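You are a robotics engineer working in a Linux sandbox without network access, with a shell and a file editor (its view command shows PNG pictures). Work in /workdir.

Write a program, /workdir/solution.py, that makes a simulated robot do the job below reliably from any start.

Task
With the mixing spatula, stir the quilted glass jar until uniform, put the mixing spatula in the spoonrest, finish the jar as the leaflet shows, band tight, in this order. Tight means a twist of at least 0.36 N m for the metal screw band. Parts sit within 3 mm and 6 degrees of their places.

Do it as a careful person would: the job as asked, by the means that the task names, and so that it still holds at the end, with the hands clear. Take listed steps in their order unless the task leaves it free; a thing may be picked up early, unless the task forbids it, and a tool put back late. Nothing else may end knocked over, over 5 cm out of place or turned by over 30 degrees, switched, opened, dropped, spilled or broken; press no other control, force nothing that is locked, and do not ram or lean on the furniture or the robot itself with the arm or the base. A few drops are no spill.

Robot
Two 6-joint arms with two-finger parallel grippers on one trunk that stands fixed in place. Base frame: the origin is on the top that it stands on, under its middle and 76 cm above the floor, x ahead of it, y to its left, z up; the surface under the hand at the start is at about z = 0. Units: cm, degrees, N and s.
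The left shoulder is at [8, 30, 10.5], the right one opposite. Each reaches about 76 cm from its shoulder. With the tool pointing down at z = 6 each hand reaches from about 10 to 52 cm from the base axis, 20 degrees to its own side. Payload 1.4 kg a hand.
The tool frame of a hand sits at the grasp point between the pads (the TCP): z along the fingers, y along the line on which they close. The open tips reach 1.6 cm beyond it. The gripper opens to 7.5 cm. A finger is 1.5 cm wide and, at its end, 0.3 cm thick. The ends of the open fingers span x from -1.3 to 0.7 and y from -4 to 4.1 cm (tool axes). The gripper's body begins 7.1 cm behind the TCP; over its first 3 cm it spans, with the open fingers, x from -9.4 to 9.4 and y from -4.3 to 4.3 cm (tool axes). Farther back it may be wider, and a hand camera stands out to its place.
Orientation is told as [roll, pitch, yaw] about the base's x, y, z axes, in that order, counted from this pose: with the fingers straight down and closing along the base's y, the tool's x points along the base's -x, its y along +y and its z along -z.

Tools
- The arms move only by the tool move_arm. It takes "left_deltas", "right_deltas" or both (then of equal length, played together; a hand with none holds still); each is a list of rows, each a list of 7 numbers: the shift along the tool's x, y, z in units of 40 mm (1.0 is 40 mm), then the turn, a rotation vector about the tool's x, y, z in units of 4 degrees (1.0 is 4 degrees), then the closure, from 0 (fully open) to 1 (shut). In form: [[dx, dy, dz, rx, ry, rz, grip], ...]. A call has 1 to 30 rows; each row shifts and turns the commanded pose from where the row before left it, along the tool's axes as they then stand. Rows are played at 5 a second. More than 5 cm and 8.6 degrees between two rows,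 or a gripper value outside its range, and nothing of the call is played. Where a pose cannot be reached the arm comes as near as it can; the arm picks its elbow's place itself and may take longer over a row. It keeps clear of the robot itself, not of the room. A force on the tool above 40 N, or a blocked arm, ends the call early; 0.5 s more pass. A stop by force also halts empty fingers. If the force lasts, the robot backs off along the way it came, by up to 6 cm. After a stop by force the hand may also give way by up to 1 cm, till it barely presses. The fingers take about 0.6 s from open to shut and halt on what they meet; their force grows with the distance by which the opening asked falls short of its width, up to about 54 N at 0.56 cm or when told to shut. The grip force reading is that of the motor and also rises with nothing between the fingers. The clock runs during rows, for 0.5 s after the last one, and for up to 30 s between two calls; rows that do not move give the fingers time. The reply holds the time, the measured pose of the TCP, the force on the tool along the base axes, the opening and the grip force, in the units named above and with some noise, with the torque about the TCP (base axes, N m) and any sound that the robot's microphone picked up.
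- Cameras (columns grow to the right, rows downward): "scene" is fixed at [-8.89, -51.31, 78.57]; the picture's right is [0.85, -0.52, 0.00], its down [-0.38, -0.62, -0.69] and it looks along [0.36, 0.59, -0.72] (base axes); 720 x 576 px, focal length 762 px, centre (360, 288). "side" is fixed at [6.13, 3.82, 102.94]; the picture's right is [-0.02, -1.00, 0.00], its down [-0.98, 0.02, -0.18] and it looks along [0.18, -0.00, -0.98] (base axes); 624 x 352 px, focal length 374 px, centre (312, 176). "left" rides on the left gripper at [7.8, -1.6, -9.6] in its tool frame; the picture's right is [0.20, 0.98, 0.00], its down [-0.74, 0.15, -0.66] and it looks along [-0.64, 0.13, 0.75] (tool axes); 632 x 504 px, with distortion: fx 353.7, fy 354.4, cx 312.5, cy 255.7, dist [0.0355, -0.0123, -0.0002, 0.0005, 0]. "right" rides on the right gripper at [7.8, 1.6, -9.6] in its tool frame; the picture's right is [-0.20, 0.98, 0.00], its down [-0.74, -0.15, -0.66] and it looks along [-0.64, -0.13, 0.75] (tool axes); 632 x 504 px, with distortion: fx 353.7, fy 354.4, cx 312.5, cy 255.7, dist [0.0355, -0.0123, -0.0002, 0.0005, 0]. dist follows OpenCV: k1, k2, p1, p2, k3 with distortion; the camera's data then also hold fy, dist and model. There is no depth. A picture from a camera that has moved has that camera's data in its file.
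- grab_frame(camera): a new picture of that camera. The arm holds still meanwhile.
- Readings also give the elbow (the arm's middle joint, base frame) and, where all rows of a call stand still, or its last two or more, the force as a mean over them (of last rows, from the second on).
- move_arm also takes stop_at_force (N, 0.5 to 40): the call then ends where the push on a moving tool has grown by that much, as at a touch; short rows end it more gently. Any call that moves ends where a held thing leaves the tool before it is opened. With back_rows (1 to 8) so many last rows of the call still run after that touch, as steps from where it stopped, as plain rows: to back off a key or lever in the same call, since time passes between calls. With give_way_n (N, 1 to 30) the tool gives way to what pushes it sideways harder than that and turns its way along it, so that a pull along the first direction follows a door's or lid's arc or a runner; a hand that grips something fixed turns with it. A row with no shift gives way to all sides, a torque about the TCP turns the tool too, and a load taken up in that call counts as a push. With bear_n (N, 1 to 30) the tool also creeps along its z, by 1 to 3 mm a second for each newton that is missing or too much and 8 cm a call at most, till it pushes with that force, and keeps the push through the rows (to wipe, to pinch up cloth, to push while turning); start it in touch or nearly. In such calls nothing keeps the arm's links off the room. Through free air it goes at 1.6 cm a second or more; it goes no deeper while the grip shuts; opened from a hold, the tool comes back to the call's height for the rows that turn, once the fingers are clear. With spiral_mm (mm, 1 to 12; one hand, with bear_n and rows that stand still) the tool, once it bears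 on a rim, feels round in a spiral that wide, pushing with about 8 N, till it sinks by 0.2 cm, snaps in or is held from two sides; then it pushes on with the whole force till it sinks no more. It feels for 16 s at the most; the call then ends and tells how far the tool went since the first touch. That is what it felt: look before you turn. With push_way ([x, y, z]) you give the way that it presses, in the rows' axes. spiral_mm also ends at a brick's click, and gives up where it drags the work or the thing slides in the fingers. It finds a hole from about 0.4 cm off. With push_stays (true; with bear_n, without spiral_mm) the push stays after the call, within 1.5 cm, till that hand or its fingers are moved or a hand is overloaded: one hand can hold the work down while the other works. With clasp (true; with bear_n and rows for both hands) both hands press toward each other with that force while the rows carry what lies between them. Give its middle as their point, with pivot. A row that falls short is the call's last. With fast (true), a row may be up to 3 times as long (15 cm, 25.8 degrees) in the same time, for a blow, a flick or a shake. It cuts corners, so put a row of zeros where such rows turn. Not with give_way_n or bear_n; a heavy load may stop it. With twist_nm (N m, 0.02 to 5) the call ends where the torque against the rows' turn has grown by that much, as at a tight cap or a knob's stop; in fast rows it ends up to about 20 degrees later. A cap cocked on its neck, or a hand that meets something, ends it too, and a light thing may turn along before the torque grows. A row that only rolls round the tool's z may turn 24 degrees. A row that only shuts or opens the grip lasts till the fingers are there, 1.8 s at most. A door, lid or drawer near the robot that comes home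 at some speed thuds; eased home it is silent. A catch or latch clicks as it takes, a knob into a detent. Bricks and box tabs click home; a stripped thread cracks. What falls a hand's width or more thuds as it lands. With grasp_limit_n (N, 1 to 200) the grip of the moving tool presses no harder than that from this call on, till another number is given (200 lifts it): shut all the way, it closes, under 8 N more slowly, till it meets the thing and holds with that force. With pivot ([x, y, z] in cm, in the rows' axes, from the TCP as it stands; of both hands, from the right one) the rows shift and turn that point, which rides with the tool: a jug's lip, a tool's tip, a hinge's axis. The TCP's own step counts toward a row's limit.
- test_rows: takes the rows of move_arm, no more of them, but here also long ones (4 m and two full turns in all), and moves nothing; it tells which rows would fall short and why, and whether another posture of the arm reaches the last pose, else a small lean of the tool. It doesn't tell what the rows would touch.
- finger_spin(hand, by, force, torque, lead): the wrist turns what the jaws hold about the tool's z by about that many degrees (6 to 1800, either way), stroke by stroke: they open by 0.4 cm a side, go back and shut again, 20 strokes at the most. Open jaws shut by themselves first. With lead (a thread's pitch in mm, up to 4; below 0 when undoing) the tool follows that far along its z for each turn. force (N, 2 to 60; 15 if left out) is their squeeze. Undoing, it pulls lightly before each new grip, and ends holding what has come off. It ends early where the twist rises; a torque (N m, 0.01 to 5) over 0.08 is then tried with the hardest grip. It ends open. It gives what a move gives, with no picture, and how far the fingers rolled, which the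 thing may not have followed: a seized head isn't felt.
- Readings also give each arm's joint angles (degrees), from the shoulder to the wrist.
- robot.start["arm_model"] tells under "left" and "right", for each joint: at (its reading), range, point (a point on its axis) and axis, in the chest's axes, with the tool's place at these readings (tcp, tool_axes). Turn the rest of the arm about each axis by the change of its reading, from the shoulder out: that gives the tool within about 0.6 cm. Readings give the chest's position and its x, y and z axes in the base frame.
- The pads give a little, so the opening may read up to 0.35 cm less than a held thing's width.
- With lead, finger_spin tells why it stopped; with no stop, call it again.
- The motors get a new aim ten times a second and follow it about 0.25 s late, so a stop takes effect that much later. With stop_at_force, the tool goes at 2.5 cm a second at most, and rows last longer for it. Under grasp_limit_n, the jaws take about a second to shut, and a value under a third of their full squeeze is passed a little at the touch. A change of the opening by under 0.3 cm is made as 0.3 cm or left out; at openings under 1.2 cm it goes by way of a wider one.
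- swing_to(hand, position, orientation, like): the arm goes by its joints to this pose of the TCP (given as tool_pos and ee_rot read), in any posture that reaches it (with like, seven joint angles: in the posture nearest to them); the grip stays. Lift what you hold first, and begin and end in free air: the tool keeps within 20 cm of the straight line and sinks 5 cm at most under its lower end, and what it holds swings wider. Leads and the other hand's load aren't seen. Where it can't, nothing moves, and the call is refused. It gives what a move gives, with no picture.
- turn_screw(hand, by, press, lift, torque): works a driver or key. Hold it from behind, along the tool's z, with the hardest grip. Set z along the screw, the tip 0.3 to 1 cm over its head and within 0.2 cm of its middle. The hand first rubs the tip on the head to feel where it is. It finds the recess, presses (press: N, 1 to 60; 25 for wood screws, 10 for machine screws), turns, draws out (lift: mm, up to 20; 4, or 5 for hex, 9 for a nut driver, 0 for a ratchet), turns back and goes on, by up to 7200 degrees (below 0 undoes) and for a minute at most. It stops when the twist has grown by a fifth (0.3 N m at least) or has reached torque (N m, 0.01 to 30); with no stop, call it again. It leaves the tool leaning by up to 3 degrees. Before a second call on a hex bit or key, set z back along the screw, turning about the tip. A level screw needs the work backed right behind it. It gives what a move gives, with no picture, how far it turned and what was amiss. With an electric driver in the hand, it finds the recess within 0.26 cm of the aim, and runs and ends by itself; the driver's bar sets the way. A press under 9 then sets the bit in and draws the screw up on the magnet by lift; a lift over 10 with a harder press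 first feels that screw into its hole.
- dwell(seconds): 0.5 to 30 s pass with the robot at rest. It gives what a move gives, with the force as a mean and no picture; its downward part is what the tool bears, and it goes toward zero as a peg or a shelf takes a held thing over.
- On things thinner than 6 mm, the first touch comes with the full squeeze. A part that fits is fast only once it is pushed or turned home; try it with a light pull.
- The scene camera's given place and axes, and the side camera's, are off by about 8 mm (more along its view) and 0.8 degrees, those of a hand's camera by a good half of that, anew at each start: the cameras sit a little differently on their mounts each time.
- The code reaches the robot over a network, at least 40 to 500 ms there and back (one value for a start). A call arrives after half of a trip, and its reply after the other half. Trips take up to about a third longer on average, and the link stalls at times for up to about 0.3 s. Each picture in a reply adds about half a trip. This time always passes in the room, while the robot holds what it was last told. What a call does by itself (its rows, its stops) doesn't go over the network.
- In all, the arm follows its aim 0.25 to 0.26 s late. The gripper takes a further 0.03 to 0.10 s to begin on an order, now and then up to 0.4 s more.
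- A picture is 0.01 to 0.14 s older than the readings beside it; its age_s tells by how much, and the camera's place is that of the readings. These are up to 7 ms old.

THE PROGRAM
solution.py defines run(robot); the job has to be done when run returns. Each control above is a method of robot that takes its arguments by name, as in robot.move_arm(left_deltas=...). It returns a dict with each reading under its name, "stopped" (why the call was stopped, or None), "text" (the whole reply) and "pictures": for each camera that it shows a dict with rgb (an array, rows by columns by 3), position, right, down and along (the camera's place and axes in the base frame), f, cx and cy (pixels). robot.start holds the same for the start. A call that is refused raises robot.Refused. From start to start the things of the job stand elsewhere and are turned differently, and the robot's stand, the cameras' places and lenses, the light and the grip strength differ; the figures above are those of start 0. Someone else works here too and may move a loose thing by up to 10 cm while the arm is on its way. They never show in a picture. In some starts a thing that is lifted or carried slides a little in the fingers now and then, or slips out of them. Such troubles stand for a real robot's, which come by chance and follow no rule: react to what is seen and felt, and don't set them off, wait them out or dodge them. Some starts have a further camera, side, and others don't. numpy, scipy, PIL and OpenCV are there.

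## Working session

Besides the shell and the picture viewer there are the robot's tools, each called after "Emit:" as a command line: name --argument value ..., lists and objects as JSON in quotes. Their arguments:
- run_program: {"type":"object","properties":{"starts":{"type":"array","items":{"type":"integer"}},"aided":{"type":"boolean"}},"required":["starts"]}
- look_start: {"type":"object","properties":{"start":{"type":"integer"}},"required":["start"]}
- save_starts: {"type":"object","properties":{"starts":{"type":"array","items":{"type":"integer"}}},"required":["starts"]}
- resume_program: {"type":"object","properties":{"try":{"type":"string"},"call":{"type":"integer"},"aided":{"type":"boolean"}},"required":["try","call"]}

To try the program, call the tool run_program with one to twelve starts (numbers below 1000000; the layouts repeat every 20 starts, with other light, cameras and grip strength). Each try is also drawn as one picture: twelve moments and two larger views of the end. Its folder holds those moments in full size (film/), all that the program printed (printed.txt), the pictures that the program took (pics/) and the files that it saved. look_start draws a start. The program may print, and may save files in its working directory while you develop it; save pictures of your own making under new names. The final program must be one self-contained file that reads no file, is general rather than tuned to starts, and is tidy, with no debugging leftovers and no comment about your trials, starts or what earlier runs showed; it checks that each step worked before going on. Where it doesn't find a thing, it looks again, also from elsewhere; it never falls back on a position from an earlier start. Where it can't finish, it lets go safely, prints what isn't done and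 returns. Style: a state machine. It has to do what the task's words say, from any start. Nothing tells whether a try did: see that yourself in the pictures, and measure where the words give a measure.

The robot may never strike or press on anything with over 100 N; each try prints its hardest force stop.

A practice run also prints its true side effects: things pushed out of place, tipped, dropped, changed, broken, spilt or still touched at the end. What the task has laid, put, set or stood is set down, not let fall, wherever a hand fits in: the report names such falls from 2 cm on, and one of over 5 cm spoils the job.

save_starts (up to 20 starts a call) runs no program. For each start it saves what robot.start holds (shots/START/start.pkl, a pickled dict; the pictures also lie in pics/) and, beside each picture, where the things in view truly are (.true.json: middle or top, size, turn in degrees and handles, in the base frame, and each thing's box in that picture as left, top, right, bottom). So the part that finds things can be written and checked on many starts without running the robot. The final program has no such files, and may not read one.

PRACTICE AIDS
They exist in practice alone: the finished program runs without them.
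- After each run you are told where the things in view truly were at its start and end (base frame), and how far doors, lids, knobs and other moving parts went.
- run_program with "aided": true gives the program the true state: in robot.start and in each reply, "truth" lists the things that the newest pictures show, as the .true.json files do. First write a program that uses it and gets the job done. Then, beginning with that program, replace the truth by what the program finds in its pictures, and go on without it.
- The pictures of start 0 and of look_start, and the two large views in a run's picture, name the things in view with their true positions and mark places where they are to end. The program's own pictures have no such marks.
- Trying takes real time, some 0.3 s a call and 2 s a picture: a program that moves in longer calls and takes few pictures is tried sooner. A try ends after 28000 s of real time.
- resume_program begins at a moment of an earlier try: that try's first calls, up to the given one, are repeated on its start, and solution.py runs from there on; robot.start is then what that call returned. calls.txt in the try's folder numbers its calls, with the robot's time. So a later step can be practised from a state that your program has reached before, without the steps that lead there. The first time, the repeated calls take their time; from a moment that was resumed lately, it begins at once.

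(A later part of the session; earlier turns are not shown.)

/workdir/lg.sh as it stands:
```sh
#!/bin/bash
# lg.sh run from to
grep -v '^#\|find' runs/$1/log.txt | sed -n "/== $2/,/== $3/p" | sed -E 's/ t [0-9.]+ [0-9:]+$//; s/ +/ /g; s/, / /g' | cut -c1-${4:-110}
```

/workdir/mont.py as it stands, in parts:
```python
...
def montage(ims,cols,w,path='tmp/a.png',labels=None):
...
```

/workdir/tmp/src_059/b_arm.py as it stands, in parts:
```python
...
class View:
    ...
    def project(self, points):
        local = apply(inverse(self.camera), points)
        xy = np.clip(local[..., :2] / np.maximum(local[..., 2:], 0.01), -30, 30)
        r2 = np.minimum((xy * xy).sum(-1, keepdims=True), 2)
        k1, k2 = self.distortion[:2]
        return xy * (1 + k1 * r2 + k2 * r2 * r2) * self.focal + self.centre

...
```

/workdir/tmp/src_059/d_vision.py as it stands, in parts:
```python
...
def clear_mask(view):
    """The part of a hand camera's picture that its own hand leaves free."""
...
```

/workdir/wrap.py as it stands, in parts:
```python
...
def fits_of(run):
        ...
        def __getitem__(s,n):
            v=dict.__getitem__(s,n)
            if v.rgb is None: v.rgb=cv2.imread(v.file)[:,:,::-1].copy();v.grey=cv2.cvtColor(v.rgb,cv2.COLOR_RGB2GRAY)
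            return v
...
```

View /workdir/tmp/a.png

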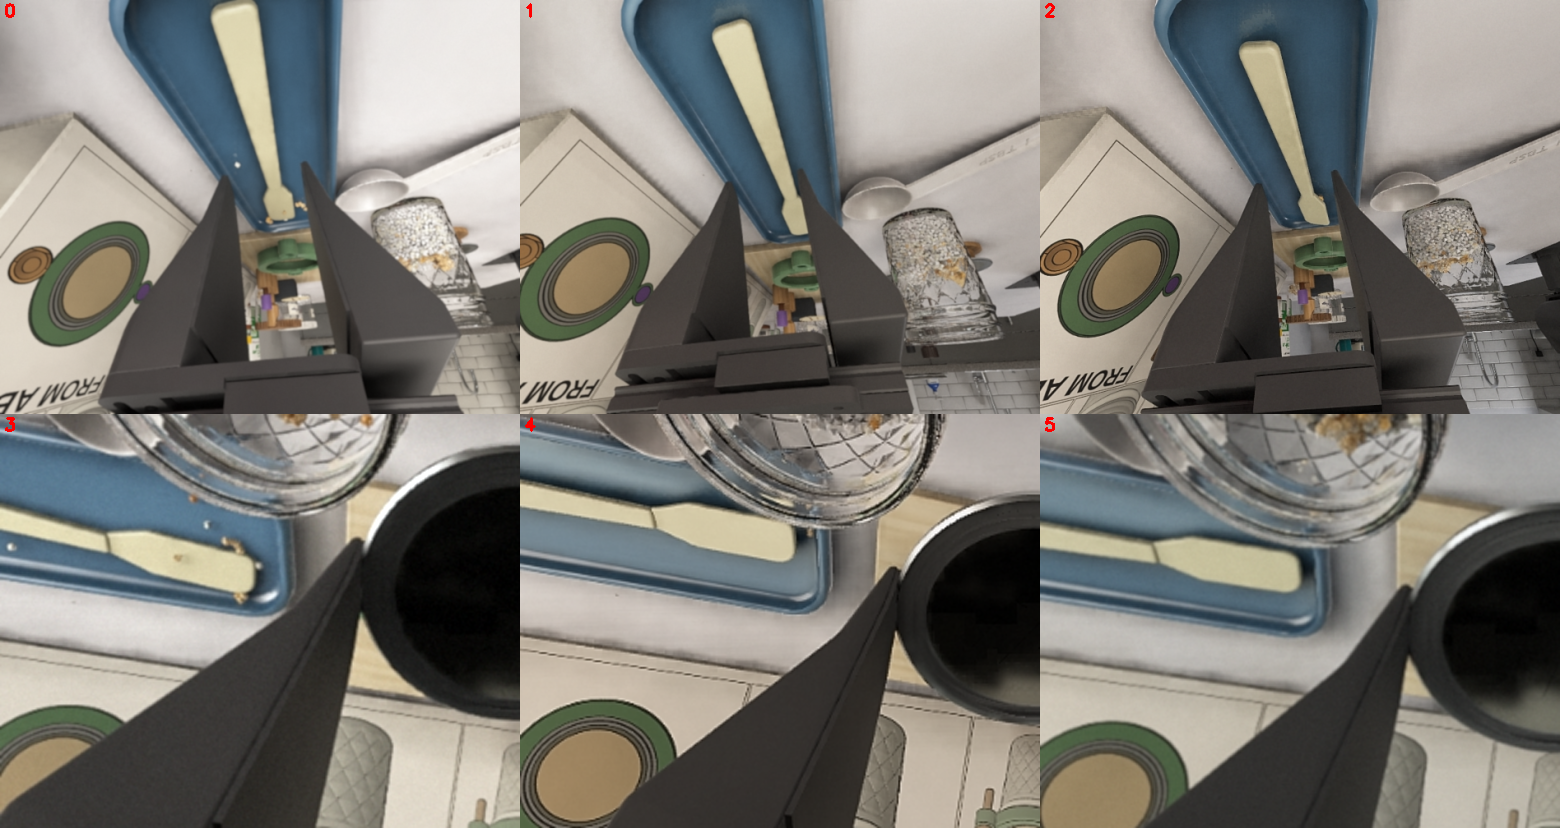

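```bash
cd /workdir; ./lg.sh 056_start18 'lay the spatula' 'lay the lid' | grep 'land\|fit.*sp\|~' | head -9; grep -l '~.*spoonrest' runs/0[45]*/log.txt; python -c "
from wrap import *
ims=[]
for s in (35,30):
    fits,V=fits_of('059_start%d'%s)
    ns=[n for n in sorted(V) if n>120]
    c=[]
    for n in ns:
        v=dict.__getitem__(V,n);p=v.project([[41.5,0,.5]])[0];d=np.linalg.norm(v.camera[:3,3]-(41.5,0,.5))
        if 60<p[0]<570 and 50<p[1]<400 and clear_mask(V[n])[int(p[1]),int(p[0])]: c.append((n,p,d))
    for n,p,d in c[::max(1,len(c)//6)][:6]:
        ims.append(cv2.getRectSubPix(V[n].rgb,(200,200),tuple(map(float,p))));print(s,n,end=' ')
montage(ims,4,380)
"
```

```text
 fit 26 spoonrest ['r97'] [41.97 -8.45 -0.48] y88 t0 q0.88 d0.19 T [42.0 -7.5 0.4] 
 fit 27 spatula _held ['r97'] [41.95 -8.81 6.45] y88 t0 q0.63 d0.08 T [41.8 -7.8 7.0] 2
 land 101 [0.14 0.01 0.21]
 ~ 104 spatula [41.2 -7.2 0.7] y91 t3
 ~ 104 spoonrest [41.2 -7.4 0.4] y-89 t0
 ~ 104 spoonrest [41.2 -7.4 0.6] y-89 t0
 ~ 105 spatula [41.6 -7.3 0.7] y90 t2
 ~ 105 spoonrest [41.6 -7.5 0.4] y-91 t0
 ~ 105 spoonrest [41.6 -7.5 0.6] y-91 t0
runs/056_start18/log.txt
runs/057_start15/log.txt
runs/059_start30/log.txt
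runs/059_start35/log.txt
35 135 35 171 35 335 35 371 35 397 35 425 30 122 30 152 30 171 30 316 30 357 30 391 
```

View /workdir/tmp/a.png

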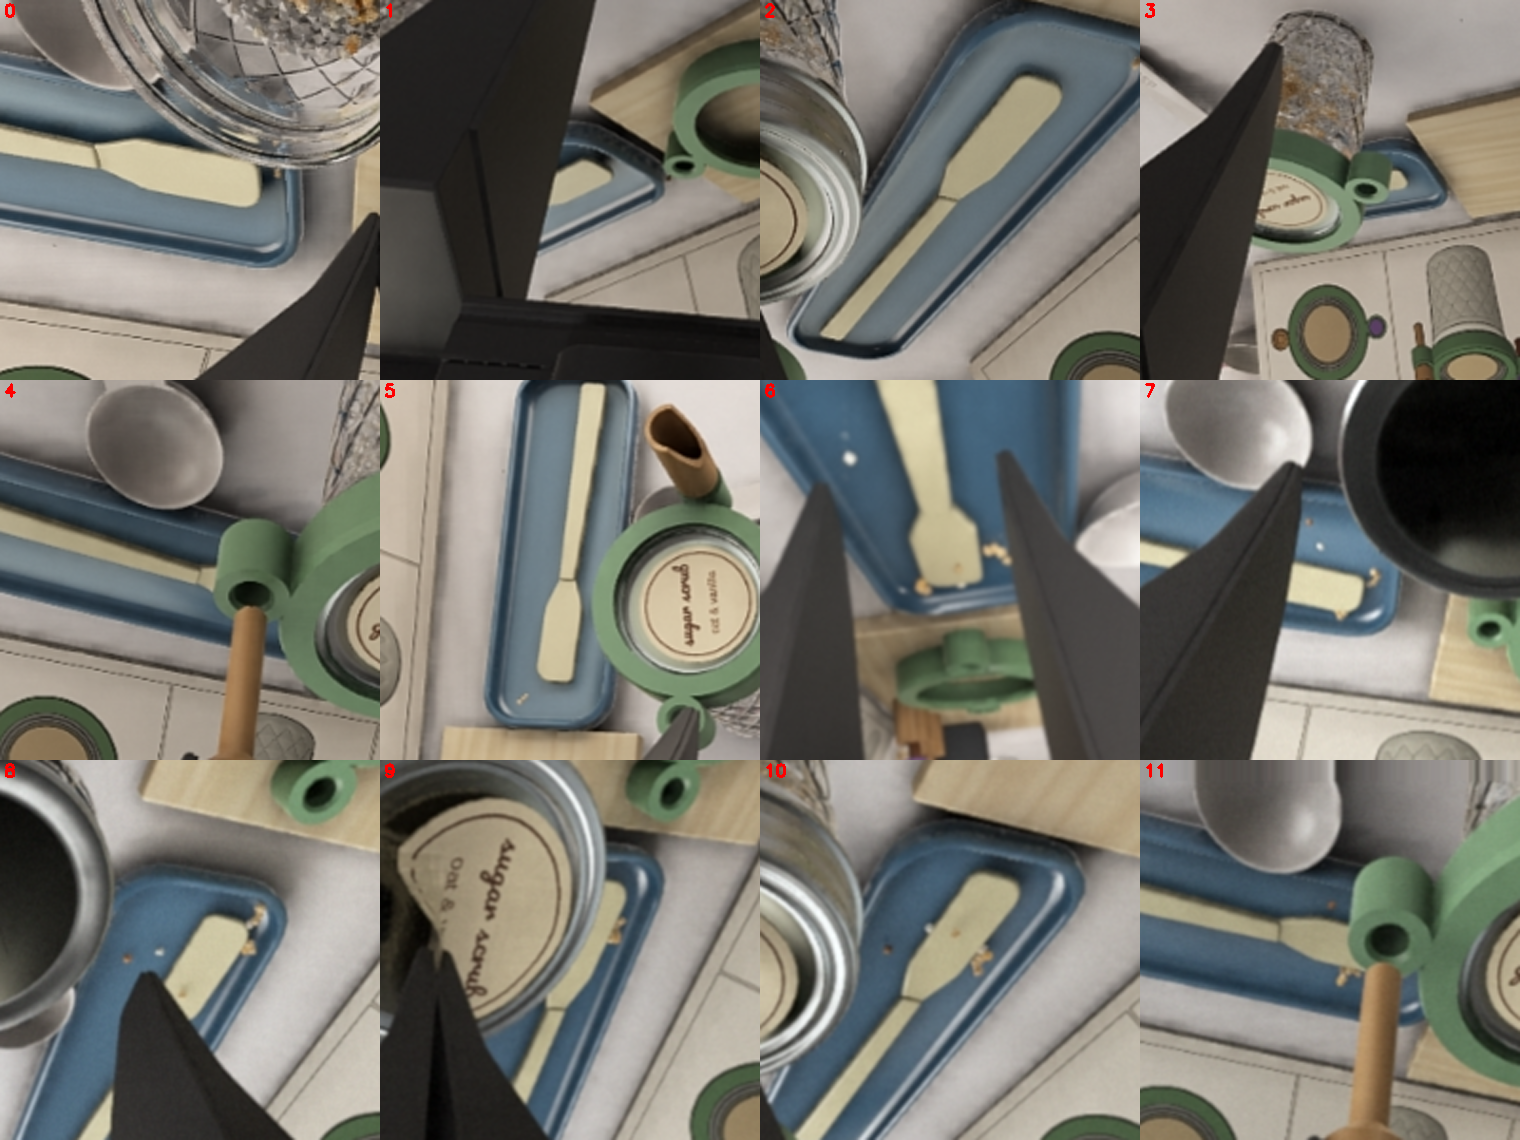

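```bash
cd /workdir && ./lg.sh 059_start27 'take the spatula' 'xx' 130 | head -24; echo; ./lg.sh 059_start34 'take the spatula' 'lay the spatula' 130 | head -60; echo;  grep '^#' runs/059_start30/log.txt | cut -c1-400 | head -3; ./lg.sh 059_start30 'tighten' 'take the label' 130 | grep -v 'shut'
```

```text
== take the spatula call 62
 fit 21 spatula ['r66'] [ 19.97 -16.5 0.12] y-1 t0 q0.75 d0.29 T [19.8 -16.6 0.3] 
 ~ 67 spatula [15.2 -7.9 0.3] y-1 t0
 fit 22 spatula ['r68'] [ 19.97 -16.49 0.12] y-2 t0 q0.01 d0.01 T [15.2 -7.9 0.3] 
!! take the spatula 68 the spatula is no longer where it was
== take the spatula call 72
 fit 26 spatula ['r94'] [15.11 -7.8 0.45] y-1 t0 q0.76 d0.26 T [15.2 -7.9 0.3] 
 fit 27 spatula ['r96'] [15.21 -7.76 0.23] y-1 t0 q0.68 d0.24 T [15.2 -7.9 0.3] 
 land 99 [0. 0. 0.12]
 shut 100 0.97 [-0.2 -0.3 0.3]
!! take the spatula 101 the right hand cannot reach [ 23. -10. 3.6]
== take the spatula call 105
== stir call 105
 fit 28 jar ['l109' 'l111'] [30.52 5.63 -0.08] y0 t0 q0.58 d0.34 T [31.1 5.1 5.1] 
 fit 29 spatula _held ['l109' 'l111'] [30.73 5.9 20.54] y153 t91 q0.77 d0.43 T [30.9 5.2 20.5] 91
!! stir 111 the spatula does not lie in the hand as it should
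== take the spatula call 116
!! take the spatula 116 the right hand cannot reach [ 23.3 -10. 3.9]
== take the spatula call 120
!! take the spatula 120 the right hand cannot reach [ 23.3 -10. 3.9]
end call 126 t 276.9 08:50:16 support [np.int64(3046) np.int64(2402)]

== take the spatula call 62
 fit 21 spatula ['r67'] [ 13.93 -15.18 0.39] y23 t0 q0.71 d0.14 T [14.2 -15.1 0.3] 
 fit 22 spatula ['r69'] [ 13.98 -15.17 0.37] y23 t0 q0.64 d0.06 T [14.2 -15.1 0.3] 
 land 72 [-0.05 -0.05 0.04]
 shut 73 0.95 [ 0. -0.1 0.8]
 land 77 [0.14 0.1 0.2 ]
 shut 79 1.02 [-0.2 0. 0.3]
 ~ 80 spatula [ 23.3 -16.1 0.3] y20 t0
 fit 23 spatula ['r82'] [ 23.05 -16.03 0.27] y21 t0 q0.66 d0.27 T [23.3 -16.1 0.3] 
 fit 24 spatula ['r85'] [ 23.18 -16.09 0.11] y21 t0 q0.72 d0.21 T [23.3 -16.1 0.3] 
 fit 25 spatula ['r87'] [ 23.21 -16.05 0.06] y21 t0 q0.67 d0.07 T [23.3 -16.1 0.3] 
 land 89 [0.22 0.21 0.68]
 ~ 90 spatula [ 23.4 -16. 0.7] y20 t1
 shut 90 1.07 [-0.2 0.9 -0.1]
== stir call 91
 fit 26 jar ['l95' 'l97'] [30.54 5.45 -0.08] y0 t0 q0.61 d0.14 T [31.1 5.1 5.1] 
 fit 27 spatula _held ['l95' 'l97'] [30.45 4.83 22.16] y12 t89 q0.79 d0.14 T [30.9 4.2 22.1] 90
 shut 100 6.5 [-1. 0.9 0.1]
 tint 103 0.23
 fit 28 spatula _held ['l103'] [30.42 4.88 20.79] y37 t90 q0.90 d0.35 T [30.8 4.3 21.1] 91
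 tint 110 0.23
 fit 29 spatula _held ['l110'] [30.02 5.06 21.12] y-30 t88 q0.82 d0.15 T [30.6 4.4 21.4] 90
 tint 117 0.28
 fit 30 spatula _held ['l117'] [30.15 4.98 21. ] y-36 t87 q0.71 d0.18 T [30.8 4.3 21.4] 89
!! stir 117 the spatula does not lie in the hand as it should
== take the spatula call 123
 land 127 [-0.19 -0.01 -0.02]
 shut 129 1.15 [ 0.1 -0.3 0.2]
 ~ 130 spatula [ 22.9 -16.1 0.3] y20 t0
 fit 31 spatula ['r132'] [ 22.96 -15.92 0.01] y22 t0 q0.69 d0.29 T [22.9 -16.1 0.3] 
!! take the spatula 133 the right hand cannot get at the spatula
== take the spatula call 137
 fit 32 spatula ['r142'] [ 22.75 -15.94 0.04] y21 t0 q0.72 d0.21 T [22.9 -16.1 0.3] 
 fit 33 spatula ['r144'] [ 22.79 -15.94 0.09] y22 t0 q0.64 d0.06 T [22.9 -16.1 0.3] 
 land 147 [-0.02 0.01 0.23]
 shut 148 0.95 [0.2 0.3 0.6]
 land 152 [0.06 0.02 0.34]
 shut 154 1.0 [-0.2 -0.2 0.5]
 fit 34 spatula ['r157'] [ 23.11 -16.02 0.05] y20 t0 q0.67 d0.12 T [23.1 -16.2 0.3] 
!! take the spatula 158 the right hand cannot get at the spatula
== take the spatula call 162
 fit 35 spatula ['r168'] [ 23.03 -16.03 0.05] y20 t0 q0.72 d0.08 T [23.1 -16.2 0.3] 
 fit 36 spatula ['r170'] [ 23. -16. 0.16] y20 t0 q0.65 d0.11 T [23.1 -16.2 0.3] 
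 land 176 [ 0.01 -0.03 0.13]
 shut 177 0.95 [-0.6 -0.5 0.3]
 land 182 [0.18 0.11 0.37]
 shut 184 1.02 [-0.4 -0.2 1.3]
 ~ 185 spatula [ 23.3 -16.1 0.3] y8 t0
 fit 37 spatula ['r187'] [ 23.26 -15.93 0.07] y10 t0 q0.66 d0.27 T [23.3 -16.1 0.3] 
 fit 38 spatula ['r190'] [ 23.33 -16. 0.02] y9 t0 q0.76 d0.11 T [23.3 -16.1 0.3] 
 fit 39 spatula ['r192'] [ 23.27 -15.99 0.12] y10 t0 q0.69 d0.12 T [23.3 -16.1 0.3] 
 land 196 [0.09 0.05 0.28]
 shut 197 1.1 [ 0.1 -0.4 2. ]
== stir call 198
 fit 40 jar ['l202' 'l204'] [30.64 5.43 -0.08] y0 t0 q0.61 d0.12 T [31.2 5.1 5.1] 
 fit 41 spatula _held ['l202' 'l204'] [30.46 5.59 20.83] y-20 t89 q0.71 d0.42 T [30.9 4.9 20.8] 90
 shut 207 6.5 [-1.2 0.8 0.2]
 tint 210 0.28
 fit 42 spatula _held ['l210'] [30.87 5.27 19.48] y-63 t88 q0.68 d0.10 T [31.2 4.8 19.6] 90
 tint 217 0.18

# 266 move_arm  {'left hand out of reach, approached as far as the arm can': "row 1 (row 1: the arm can't take that pose from this posture; short by 0.0 cm and 4.0 degrees)"}
== tighten the band call 194
 fit 44 band ['l196'] [30.99 5.16 9.55] y-0 t0 q0.76 d0.51 T [31.3 5.4 10.3] 
 ~ 198 spoonrest [41.5 -6.6 0.4] y-88 t0
 ~ 198 spoonrest [41.5 -6.6 0.6] y-88 t0
 fit 45 band ['r199'] [31.04 5.2 9.45] y-0 t0 q0.67 d0.13 T [31.3 5.4 10.3] 
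 twist_band 214 0.07 [-0.14 0.07 0. ] jar -90.0 band -54.0
 ~ 218 spatula [42. -6. 0.7] y87 t0
 ~ 218 jar [31. 5.5 5.1] y-89 t1
 ~ 218 band [31. 5.5 10.3] y-67 t1
 ~ 219 lid [31. 5.6 10.3] y30 t1
 twist_band 224 0.10 [-0.2 0.15 0. ] jar -90.0 band -117.0
 ~ 232 spoonrest [41.5 -6.3 0.5] y-88 t0
 ~ 233 band [31. 5.5 10. ] y180 t1
 ~ 233 spoonrest [41.5 -6.3 0.6] y-88 t0
 twist_band 234 0.10 [-0.03 0.12 0. ] jar -89.0 band 180.0
 twist_band 244 0.10 [0.01 0.05 0. ] jar -89.0 band 117.0
 ~ 248 jar [30.8 5.7 5.1] y-89 t1
 ~ 249 spatula [42. -5.7 0.7] y87 t0
 ~ 251 band [30.8 5.7 9.9] y66 t1
 twist_band 254 0.10 [-0.14 0.02 0. ] jar -89.0 band 55.0
 ~ 262 band [31.1 5.7 9.8] y19 t1
 ~ 263 jar [31.1 5.9 5.2] y-91 t2
 ~ 263 lid [31.2 5.8 10.4] y29 t2
 ~ 265 band [31.4 5.9 9.8] y8 t2
 ~ 267 band [31.2 5.7 9.7] y9 t1
!! tighten the band 267 the left arm stopped: out of reach
 ~ 272 lid [31. 5.9 10.2] y31 t0
 ~ 273 spoonrest [41.5 -6. 0.4] y-88 t0
 ~ 273 spoonrest [41.5 -6. 0.6] y-88 t0
== tighten the band call 273
 fit 46 band ['l275'] [30.81 5.37 8.66] y-0 t0 q0.69 d0.30 T [31.1 5.9 9.7] 
 fit 47 band ['r278'] [31.11 5.55 8.91] y-0 t0 q0.65 d0.39 T [31.1 5.9 9.7] 
 ~ 285 spatula [42. -5.4 0.7] y87 t0
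== take the label call 285
```

```bash
cd /workdir && wc -l src/*.py && cat src/a_geom.py src/b_arm.py
```

```text
  105 src/a_geom.py
  416 src/b_arm.py
  107 src/c_calib.py
  275 src/d_vision.py
  175 src/e_things.py
  162 src/f_bench.py
  102 src/g_take.py
  140 src/h_stir.py
  149 src/i_close.py
  175 src/j_dress.py
   72 src/k_machine.py
 1878 total
"""Stir a sugar scrub, then close and dress its jar as the leaflet shows.

Units are cm, degrees, N and N m. A pose is a 4 x 4 matrix in the base frame.
"""
import itertools

import cv2
import numpy as np
from scipy import ndimage
from scipy.optimize import least_squares
from scipy.spatial.transform import Rotation

X, Y, Z = np.eye(3)
DOWN = np.diag([-1.0, 1.0, -1.0])


class StepFailed(Exception):
    """A step did not work; the state machine may try it again."""


def require(condition, complaint):
    if not condition:
        raise StepFailed(complaint)


# ---------------------------------------------------------------- geometry

def unit(v):
    v = np.asarray(v, float)
    return v / np.maximum(np.linalg.norm(v, axis=-1, keepdims=True), 1e-12)


def turn(vector):
    """Rotation matrix of a rotation vector."""
    return cv2.Rodrigues(np.radians(np.asarray(vector, float)))[0]


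def turn_vector(matrix):
    return Rotation.from_matrix(matrix[:3, :3]).as_rotvec(degrees=True)


def pose(position=(0, 0, 0), rotation=np.eye(3)):
    result = np.eye(4)
    result[:3, :3], result[:3, 3] = rotation, position
    return result


def inverse(frame):
    return pose(-frame[:3, :3].T @ frame[:3, 3], frame[:3, :3].T)


def apply(frame, points):
    return np.asarray(points, float) @ frame[:3, :3].T + frame[:3, 3]


def shifted(frame, shift):
    return pose(frame[:3, 3] + shift, frame[:3, :3])


def level(position, yaw=0.0):
    """Pose of a thing that stands upright."""
    return pose(position, turn(yaw * Z))


def hand_turn(yaw, lean=0.0):
    """Tool rotation: fingers down, leant forward by lean, then turned by yaw."""
    return turn(yaw * Z) @ turn(-lean * Y) @ DOWN


def heading(v):
    return np.degrees(np.arctan2(v[1], v[0]))


def direction(yaw):
    return turn(yaw * Z) @ X


def wrap(angle):
    return (angle + 180) % 360 - 180


def tilt_of(frame):
    return np.degrees(np.arccos(np.clip(frame[2, 2], -1, 1)))


def yaw_of(frame):
    return heading(frame[:3, 0])


def apart(a, b):
    """Level distance between two poses."""
    return np.linalg.norm(a[:2, 3] - b[:2, 3])


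def gap(a, b):
    """Distance and angle between two poses."""
    return (np.linalg.norm(a[:3, 3] - b[:3, 3]),
            np.linalg.norm(turn_vector(a[:3, :3].T @ b[:3, :3])))


def blend(a, b, share):
    twist = turn_vector(a[:3, :3].T @ b[:3, :3])
    return pose(a[:3, 3] + share * (b[:3, 3] - a[:3, 3]), a[:3, :3] @ turn(share * twist))


# ---------------------------------------------------------------- the robot

JOINTS = [0, 1, 3, 4, 5, 6]          # the readings also list a joint that cannot move
FULL_OPENING, FULL_SQUEEZE = 7.5, 54
FRICTION = np.array([0.28, 0.62, 0.42, 0.42, 0.48, 0.45])   # how far a joint trails its aim
FLEX = np.array([0, 0.04, 0.04, 0.45, 0.6, 0.6])            # sag per N m of weight
PLAY = np.array([0.13, 0.025, 0.01, 0.01, 0.03, 0.035])     # slack behind each motor
STIFFNESS = np.array([80, 80, 80, 10, 10, 10])              # N m per radian
SWIVEL, SHOULDER, WRIST = np.array([[1, 0, 0, 0, 0, 0], [0, 1, 0, 0, 0, 0], [0, 0, 0, 1, 1, 1]])
LINK_MASSES = np.array([0, 1.4, 1.0, 0.46, 0.35, 0.6])
HAND_CENTRE = (-3.4, 0, -10)
TIP = 1.55 * Z                       # the point between the fingers' ends
FINGERTIPS = np.array([[0.4, -4.0, 1.64], [0.4, 4.0, 1.64]])
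FINGER = np.array([[0.7, 0, 1.6], [-0.6, 0, 1.5], [-4.5, 0, -4.1], [-9, 0, -6.5], [1.2, 0, -5.7],
                   [0.7, 0.35, 1.6], [0.9, 0.9, -1.0], [1.4, 2.8, -5.7], [1.4, 2.8, -7.2]])
PALM = np.array(list(itertools.product((-10.3, -6, -2, 1.5), (-4.3, 0, 4.3), (-7, -8.7))))
CAMERA_BODY = np.array(list(itertools.product((-1.4, 1.4), (-1.4, 1.4), (-2.6, 0.2))))
HEADROOM = 12.0                      # hands travel above this height
MAST_ROOM = 7.0                      # and this far from the robot's own mast
PARKED = np.array([0, -20, 105, 70, 90, 0.0])
SIDEWAYS = np.array([0, 0, 130, -20, 90, 90.0])             # one finger above the other


class Chain:
    """Kinematics of one arm."""

    def __init__(self, start, side):
        model = start["arm_model"][side]
        chest = pose(start["chest position"], np.array(start["chest axes"]).T)
        self.home = np.array(model["at"])[JOINTS]
        self.low, self.high = np.array(model["range"])[JOINTS].T
        self.points = apply(chest, np.array(model["point"])[JOINTS])
        self.axes = unit(np.array(model["axis"])[JOINTS] @ chest[:3, :3].T)
        axes = Rotation.from_matrix(chest[:3, :3] @ np.array(model["tool_axes"]).T).as_matrix()
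        self.tool = pose(apply(chest, model["tcp"]), axes)

    def frames(self, joints):
        """Tool pose, and a point on and the direction of each joint's axis."""
        rotation, shift = np.eye(3), np.zeros(3)
        points, axes = [], []
        for point, axis, angle in zip(self.points, self.axes, joints - self.home):
            points.append(rotation @ point + shift)
            axes.append(rotation @ axis)
            rotation = rotation @ turn(axis * angle)
            shift = points[-1] - rotation @ point
        return pose(shift, rotation) @ self.tool, np.array(points), np.array(axes)

    def forward(self, joints):
        return self.frames(joints)[0]

    def solve(self, goal, seed):
        """Joint angles near seed for a tool pose, whatever their limits, or None."""
        joints = np.array(seed, float)
        for _ in range(60):
            tool, points, axes = self.frames(joints)
            twist = cv2.Rodrigues(goal[:3, :3] @ tool[:3, :3].T)[0].ravel()
            error = np.r_[goal[:3, 3] - tool[:3, 3], 15 * twist]
            if np.linalg.norm(error) < 1e-3:
                return joints
            jacobian = np.vstack([np.cross(axes, tool[:3, 3] - points).T, 15 * axes.T])
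            step = np.degrees(np.linalg.solve(jacobian.T @ jacobian + 0.1 * np.eye(6),
                                              jacobian.T @ error))
            joints += step * min(1, 20 / np.abs(step).max())
        return None

    def margin(self, joints):
        """Distance to the nearest joint limit."""
        if joints is None:
            return -np.inf
        return np.minimum(joints - self.low, self.high - joints).min()

    def sag(self, joints):
        """How far the links' weight bends each joint beyond its reading."""
        tool, points, axes = self.frames(joints)
        centres = np.vstack([(points[:4] + points[1:5]) / 2, points[5], apply(tool, HAND_CENTRE)])
        weights = np.outer(LINK_MASSES, -0.0981 * Z)
        torques = [np.cross(centres[j:] - points[j], weights[j:]).sum(0) @ axes[j]
                   for j in range(6)]
        return FLEX * torques


class View:
    """A picture with the pose of its camera."""

    def __init__(self, picture, camera):
        self.rgb = np.ascontiguousarray(picture["rgb"], np.uint8)
        self.grey = cv2.cvtColor(self.rgb, cv2.COLOR_RGB2GRAY)
        self.focal = np.array([picture["f"], picture.get("fy", picture["f"])], float)
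        self.centre = np.array([picture["cx"], picture["cy"]], float)
        self.distortion = np.array(picture.get("dist", np.zeros(5)), float)
        self.camera = camera
        self.joints = self.tool = self.opening = None

    def project(self, points):
        local = apply(inverse(self.camera), points)
        xy = np.clip(local[..., :2] / np.maximum(local[..., 2:], 0.01), -30, 30)
        r2 = np.minimum((xy * xy).sum(-1, keepdims=True), 2)
        k1, k2 = self.distortion[:2]
        return xy * (1 + k1 * r2 + k2 * r2 * r2) * self.focal + self.centre

    def local_rays(self, pixels):
        """Unit directions of pixels in the camera's own axes."""
        raw = (np.asarray(pixels, float).reshape(-1, 1, 2) - self.centre) / self.focal
        xy = cv2.undistortPoints(raw, np.eye(3), self.distortion).reshape(-1, 2)
        return unit(np.c_[xy, np.ones(len(xy))])


def stated_camera(picture):
    axes = np.array([picture["right"], picture["down"], picture["along"]], float).T
    return pose(picture["position"], Rotation.from_matrix(axes).as_matrix())


def tips_at(position, rotation):
    """The tool pose with the fingers' ends at a position."""
    return pose(position, rotation) @ pose(-TIP)


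class Arm:
    """One arm, steered in true (calibrated) poses, with its joints' friction fed forward."""

    def __init__(self, rig, side):
        start = rig.robot.start
        self.rig, self.side = rig, side
        self.chain = Chain(start, side)
        self.base = self.chain.points[0]
        self.stated_mount = inverse(self.chain.tool) @ stated_camera(start["pictures"][side])
        self.mount, self.offsets, self.support = self.stated_mount, np.zeros(6), 0
        self.joints = self.goal = self.chain.home      # read and wanted joint angles
        self.lead = np.zeros(6)                        # the motors' aim is goal + lead
        self.slack = np.zeros(6)
        self.aim = None                                # the commanded pose, where known
        self.push, self.push_point = 0.0, TIP          # a downward push, and where it acts
        self.closure, self.squeeze = 0.0, FULL_SQUEEZE
        self.held, self.hold = None, np.eye(4)         # what it grips, and its pose in the hand
        self.askew = False                             # whether that needs a new grip
        self.note(start)

    def note(self, reply):
        """Take in the readings of a reply."""
        def reading(name):
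            return np.array(reply[f"{self.side}_{name}"], float)

        rotation = Rotation.from_euler("xyz", reading("ee_rot"), degrees=True).as_matrix() @ DOWN
        coarse = reading("joint angles")[JOINTS]
        fine = self.chain.solve(pose(reading("tool_pos"), rotation), coarse)
        joints = coarse if fine is None else fine
        self.slack = np.clip(self.slack + joints - self.joints, -PLAY, PLAY)
        self.joints = joints
        self.force = reading("mean force" if f"{self.side}_mean force" in reply else "wrist_force")
        self.torque = reading("wrist_torque")
        self.opening = float(reading("grip_width"))

    def true_pose(self, joints):
        return self.chain.forward(joints + self.chain.sag(joints) + self.offsets)

    @property
    def pose(self):
        return self.true_pose(self.joints - self.slack)

    @property
    def target(self):
        return self.true_pose(self.goal)

    def joints_for(self, tool, seed=None):
        """Readings at which the hand truly has this pose, or None."""
        if seed is None:
            swivel = heading(tool[:3, 3] - self.base) * self.chain.axes[0, 2]
            seed = np.array([swivel, 15, 90, 55, 90, 0])
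        joints = self.chain.solve(tool, seed + self.offsets)
        if joints is None:
            return None
        joints[5] = wrap(joints[5])
        return joints - self.offsets - self.chain.sag(joints)

    def posture(self, tool, seed=None):
        """Readings for a pose; where the wrist cannot bend so far, the hand leans a little."""
        axis = np.cross(direction(self.bearing_of(tool)), Z)
        for lean in np.arange(0, 15, 0.5):
            joints = self.joints_for(tips_at(apply(tool, TIP), turn(lean * axis) @ tool[:3, :3]), seed)
            if joints is not None and joints[3] < self.chain.high[3] - 1:
                break
        require(self.chain.margin(joints) >= 0,
                f"the {self.side} hand cannot reach {tool[:3, 3].round(1)}")
        return joints

    def bearing_of(self, frame):
        return heading(frame[:3, 3] - self.base)

    def margin(self, *tools):
        """Least room to a joint limit over a run of poses."""
        least, joints = np.inf, None
        for tool in tools:
            joints = self.joints_for(tool, joints)
            least = min(least, self.chain.margin(joints))
        return least

    def may_go(self, *tools):
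        """Whether the robot lets the hand through these poses; it keeps it off its own body."""
        if self.aim is None:
            self.play([], still=1)
        aims = [self.aim] + [self.chain.forward(self.joints_for(tool)) for tool in tools]
        steps = [inverse(a) @ b for a, b in zip(aims, aims[1:])]
        rows = [np.r_[step[:3, 3] / 4, turn_vector(step) / 4, self.closure].tolist() for step in steps]
        reply = self.rig.robot.test_rows(**{f"{self.side}_deltas": rows})
        return "robot's body" not in reply["text"]

    def anchor(self):
        """Give the motors an aim that is known again: where the arm stands."""
        joints = np.clip(self.joints, self.chain.low + 1, self.chain.high - 1)
        tool = self.chain.forward(joints)
        angles = Rotation.from_matrix(tool[:3, :3] @ DOWN).as_euler("xyz", degrees=True)
        try:
            self.rig.call("swing_to", hand=self.side, position=tool[:3, 3].tolist(),
                          orientation=angles.tolist(), like=np.insert(joints, 2, 0).tolist())
            self.aim = tool
        except self.rig.robot.Refused:
            self.aim = None
        self.goal, self.lead, self.push = joints, np.zeros(6), 0.0

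    def play(self, path, still=0):
        """Run through joint angles, one row each, then stand for some rows."""
        if self.aim is None:
            self.anchor()
        if self.aim is None:
            self.aim = self.chain.forward(self.goal)
        path = list(path) + [path[-1] if len(path) else self.goal] * still
        for first in range(0, len(path), 30):
            rows = []
            for goal in path[first:first + 30]:
                lead = self.lead + 5 * (goal - self.goal)
                reach = FRICTION + PLAY
                lead = np.clip(lead, np.minimum(self.lead, -reach), np.maximum(self.lead, reach))
                self.slack = np.clip(self.slack + goal - self.goal, -PLAY, PLAY)
                self.joints = self.joints + goal - self.goal
                rows.append(self.row(goal, lead))
            self.send(rows)

    def row(self, goal, lead):
        """The row to a new aim. The robot rounds rows, so the rest is carried over."""
        torques = self.levers(goal, self.push_point) @ Z * -self.push / 100
        aim = np.clip(goal + lead + np.degrees(torques / STIFFNESS),
                      self.chain.low + 0.3, self.chain.high - 0.3)
        self.goal, self.lead = goal, lead
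        step = inverse(self.aim) @ self.chain.forward(aim)
        shift, twist = step[:3, 3].round(2), turn_vector(step).round(2)
        self.aim = self.aim @ pose(shift, turn(twist))
        return [*(shift / 4).tolist(), *(twist / 4).tolist(), self.closure]

    def send(self, rows):
        try:
            reply = self.rig.call("move_arm", **{f"{self.side}_deltas": rows}, grasp_limit_n=self.squeeze)
        except self.rig.robot.Refused as refusal:
            self.anchor()
            raise StepFailed(f"a move of the {self.side} arm was refused: {refusal}")
        stopped = reply["stopped"] or any("out of reach" in key for key in reply)
        if stopped:
            self.anchor()
        if self.held and self.opening < 0.4 * self.held.width:
            lost, self.held = self.held, None
            raise StepFailed(f"the {lost.name} slipped out of the hand")
        require(not stopped, f"the {self.side} arm stopped: {reply['stopped'] or 'out of reach'}")

    def swing(self, *postures, pace=1.0, still=0):
        """Go through postures on straight lines in joint space."""
        path, last = [], self.goal
        for posture in np.array(postures, float):
            samples = [self.chain.forward(q) for q in np.linspace(last, posture, 9)]
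            length, angle = 8 * np.max([gap(a, b) for a, b in zip(samples, samples[1:])], 0)
            count = int(max(length / 2.8, angle / 6, np.abs(posture - last).max() / 8) / pace) + 1
            path += list(np.linspace(last, posture, count + 1)[1:])
            last = posture
        self.play(path, still)

    def outline(self, opening):
        """Points on the surface of the hand, in the tool's frame."""
        finger = FINGER + Y * opening / 2
        finger = np.array([(a + b) / 2 for a, b in itertools.combinations_with_replacement(finger, 2)])
        return np.vstack([finger, finger * (1, -1, 1), PALM, apply(self.mount, CAMERA_BODY)])

    def raised(self, joints):
        """A posture nearby in which the hand and its load are clear of all that stands."""
        points = self.outline(FULL_OPENING * (1 - self.closure))
        if self.held:
            points = np.vstack([points, apply(self.hold, self.held.corners())])
        for _ in range(40):
            tool = self.true_pose(joints)
            x, y, z = apply(tool, points).T
            low, close = z.min() < HEADROOM, np.hypot(x, y).min() < MAST_ROOM
            if not (low or close):
                break
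            moved = self.joints_for(shifted(tool, 0.6 * (Z if low else X)), joints)
            joints = moved if self.chain.margin(moved) > 2 else joints - (SHOULDER if low else SWIVEL)
        return joints

    def travel(self, posture, still=1):
        """Go to a posture over all that stands on the table."""
        way = [self.raised(joints) for joints in np.linspace(self.goal, posture, 10)]
        self.swing(*way, posture, still=still)

    def follow(self, tools, still=0):
        """Run through tool poses, one row each."""
        path = [self.goal]
        for tool in tools:
            path.append(self.posture(tool, path[-1]))
        self.play(path[1:], still)

    def move(self, *tools, speed=10.0, still=0):
        """Go through tool poses on straight lines, at speed cm a second."""
        path, last = [], self.target
        for tool in tools:
            length, angle = gap(last, tool)
            count = int(max(5 * length / speed, angle / min(6, 2 + speed / 2))) + 1
            path += [blend(last, tool, (k + 1) / count) for k in range(count)]
            last = tool
        self.follow(path, still)

    def shift(self, by, speed=6.0, still=0):
        self.move(shifted(self.target, by), speed=speed, still=still)

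    def settle(self, tool, point=TIP, within=0.05, tries=8):
        """Bring a point of the tool exactly over its place at the given pose.

        Only the wrist moves. It backs off and comes again each time, since a
        sticking joint does not follow a small change of its aim.
        """
        wanted, overshoot = apply(tool, point), np.zeros(6)
        for count in range(tries):
            error = (wanted - apply(self.pose, point))[:2]
            if np.linalg.norm(error) < within * (1 + count / 12):
                break
            levers = np.radians(self.levers(self.joints, point))[3:, :2]
            change = np.linalg.solve(levers @ levers.T + 0.002 * np.eye(3), levers @ error)
            goal = self.joints + np.r_[0, 0, 0, np.clip(change, -2, 2)]
            back, forth = -WRIST * (FRICTION + 0.6), WRIST * (0.8 * FRICTION - overshoot)
            self.send([self.row(goal, lead) for lead in (back, back, forth)])
            overshoot += (self.joints - goal) / (count + 2)
        self.goal, self.lead = self.joints, self.goal + self.lead - self.joints

    def dip(self, depth, point=TIP):
        """Lower a point of the tool by the shoulder alone; the other joints stay stuck."""
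        angle = -depth / np.radians(self.levers(self.joints, point))[1, 2]
        goals = np.linspace(self.joints, self.joints + SHOULDER * angle, int(depth / 0.2) + 3)
        self.send([self.row(goal, SHOULDER * FRICTION) for goal in [*goals, goals[-1], goals[-1]]])
        self.goal = self.joints

    def land(self, tool, height, point=TIP, within=0.07):
        """Come down exactly on a pose from a height over it; tells how much too high it ends."""
        joints = self.posture(tool, self.goal)
        above = self.true_pose(joints + SHOULDER * height / np.radians(self.levers(joints, point))[1, 2])
        self.move(above, speed=4)
        self.settle(above, point, within)
        self.dip(max(0, apply(self.pose, point)[2] - apply(tool, point)[2]), point)
        return apply(self.pose, point)[2] - apply(tool, point)[2]

    def press(self, force, point=TIP):
        """Bear straight down on what a point of the tool touches."""
        self.push_point = point
        rows = []
        for self.push in np.linspace(self.push, force, int(abs(force - self.push) / 4) + 2):
            rows.append(self.row(self.goal, self.lead))
        self.send(rows + [self.row(self.goal, self.lead) for _ in range(3)])

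    def levers(self, joints, point):
        """How a point of the tool moves for a radian of each joint."""
        tool, points, axes = self.chain.frames(joints + self.offsets)
        return np.cross(axes, apply(tool, point) - points)

    def preset(self, width=FULL_OPENING):
        """Give the fingers an opening during the next move."""
        self.closure, self.held = float(np.clip(1 - width / FULL_OPENING, 0, 1)), None

    def open(self, width=FULL_OPENING):
        self.preset(width)
        self.play([], still=2)
        self.squeeze = FULL_SQUEEZE

    def shut(self, squeeze=FULL_SQUEEZE):
        self.closure, self.squeeze = 1.0, squeeze
        self.play([], still=4)

    def one_sided(self, widths, finger):
        """Run through openings while the finger on that side (1 or -1) stays where it is."""
        start, rows = self.target @ pose(finger * Y * FULL_OPENING * (1 - self.closure) / 2), []
        for width in widths:
            self.preset(width)
            goal = self.posture(start @ pose(-finger * Y * width / 2), self.goal)
            rows.append(self.row(goal, np.clip(self.lead + 5 * (goal - self.goal), -FRICTION, FRICTION)))
        self.send(rows)

    def look(self):
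        picture = self.rig.robot.grab_frame(camera=self.side)["pictures"][self.side]
        view = View(picture, self.pose @ self.mount)
        view.tool, view.opening = self.pose, self.opening
        view.joints = self.joints - self.slack + self.chain.sag(self.joints)
        return view


class Rig:
    """The robot with its two arms."""

    def __init__(self, robot):
        self.robot = robot
        self.left, self.right = Arm(self, "left"), Arm(self, "right")

    def call(self, name, **arguments):
        reply = getattr(self.robot, name)(**arguments)
        self.left.note(reply)
        self.right.note(reply)
        return reply

    def feel(self):
        """Take force readings at rest."""
        self.call("dwell", seconds=0.6)
```

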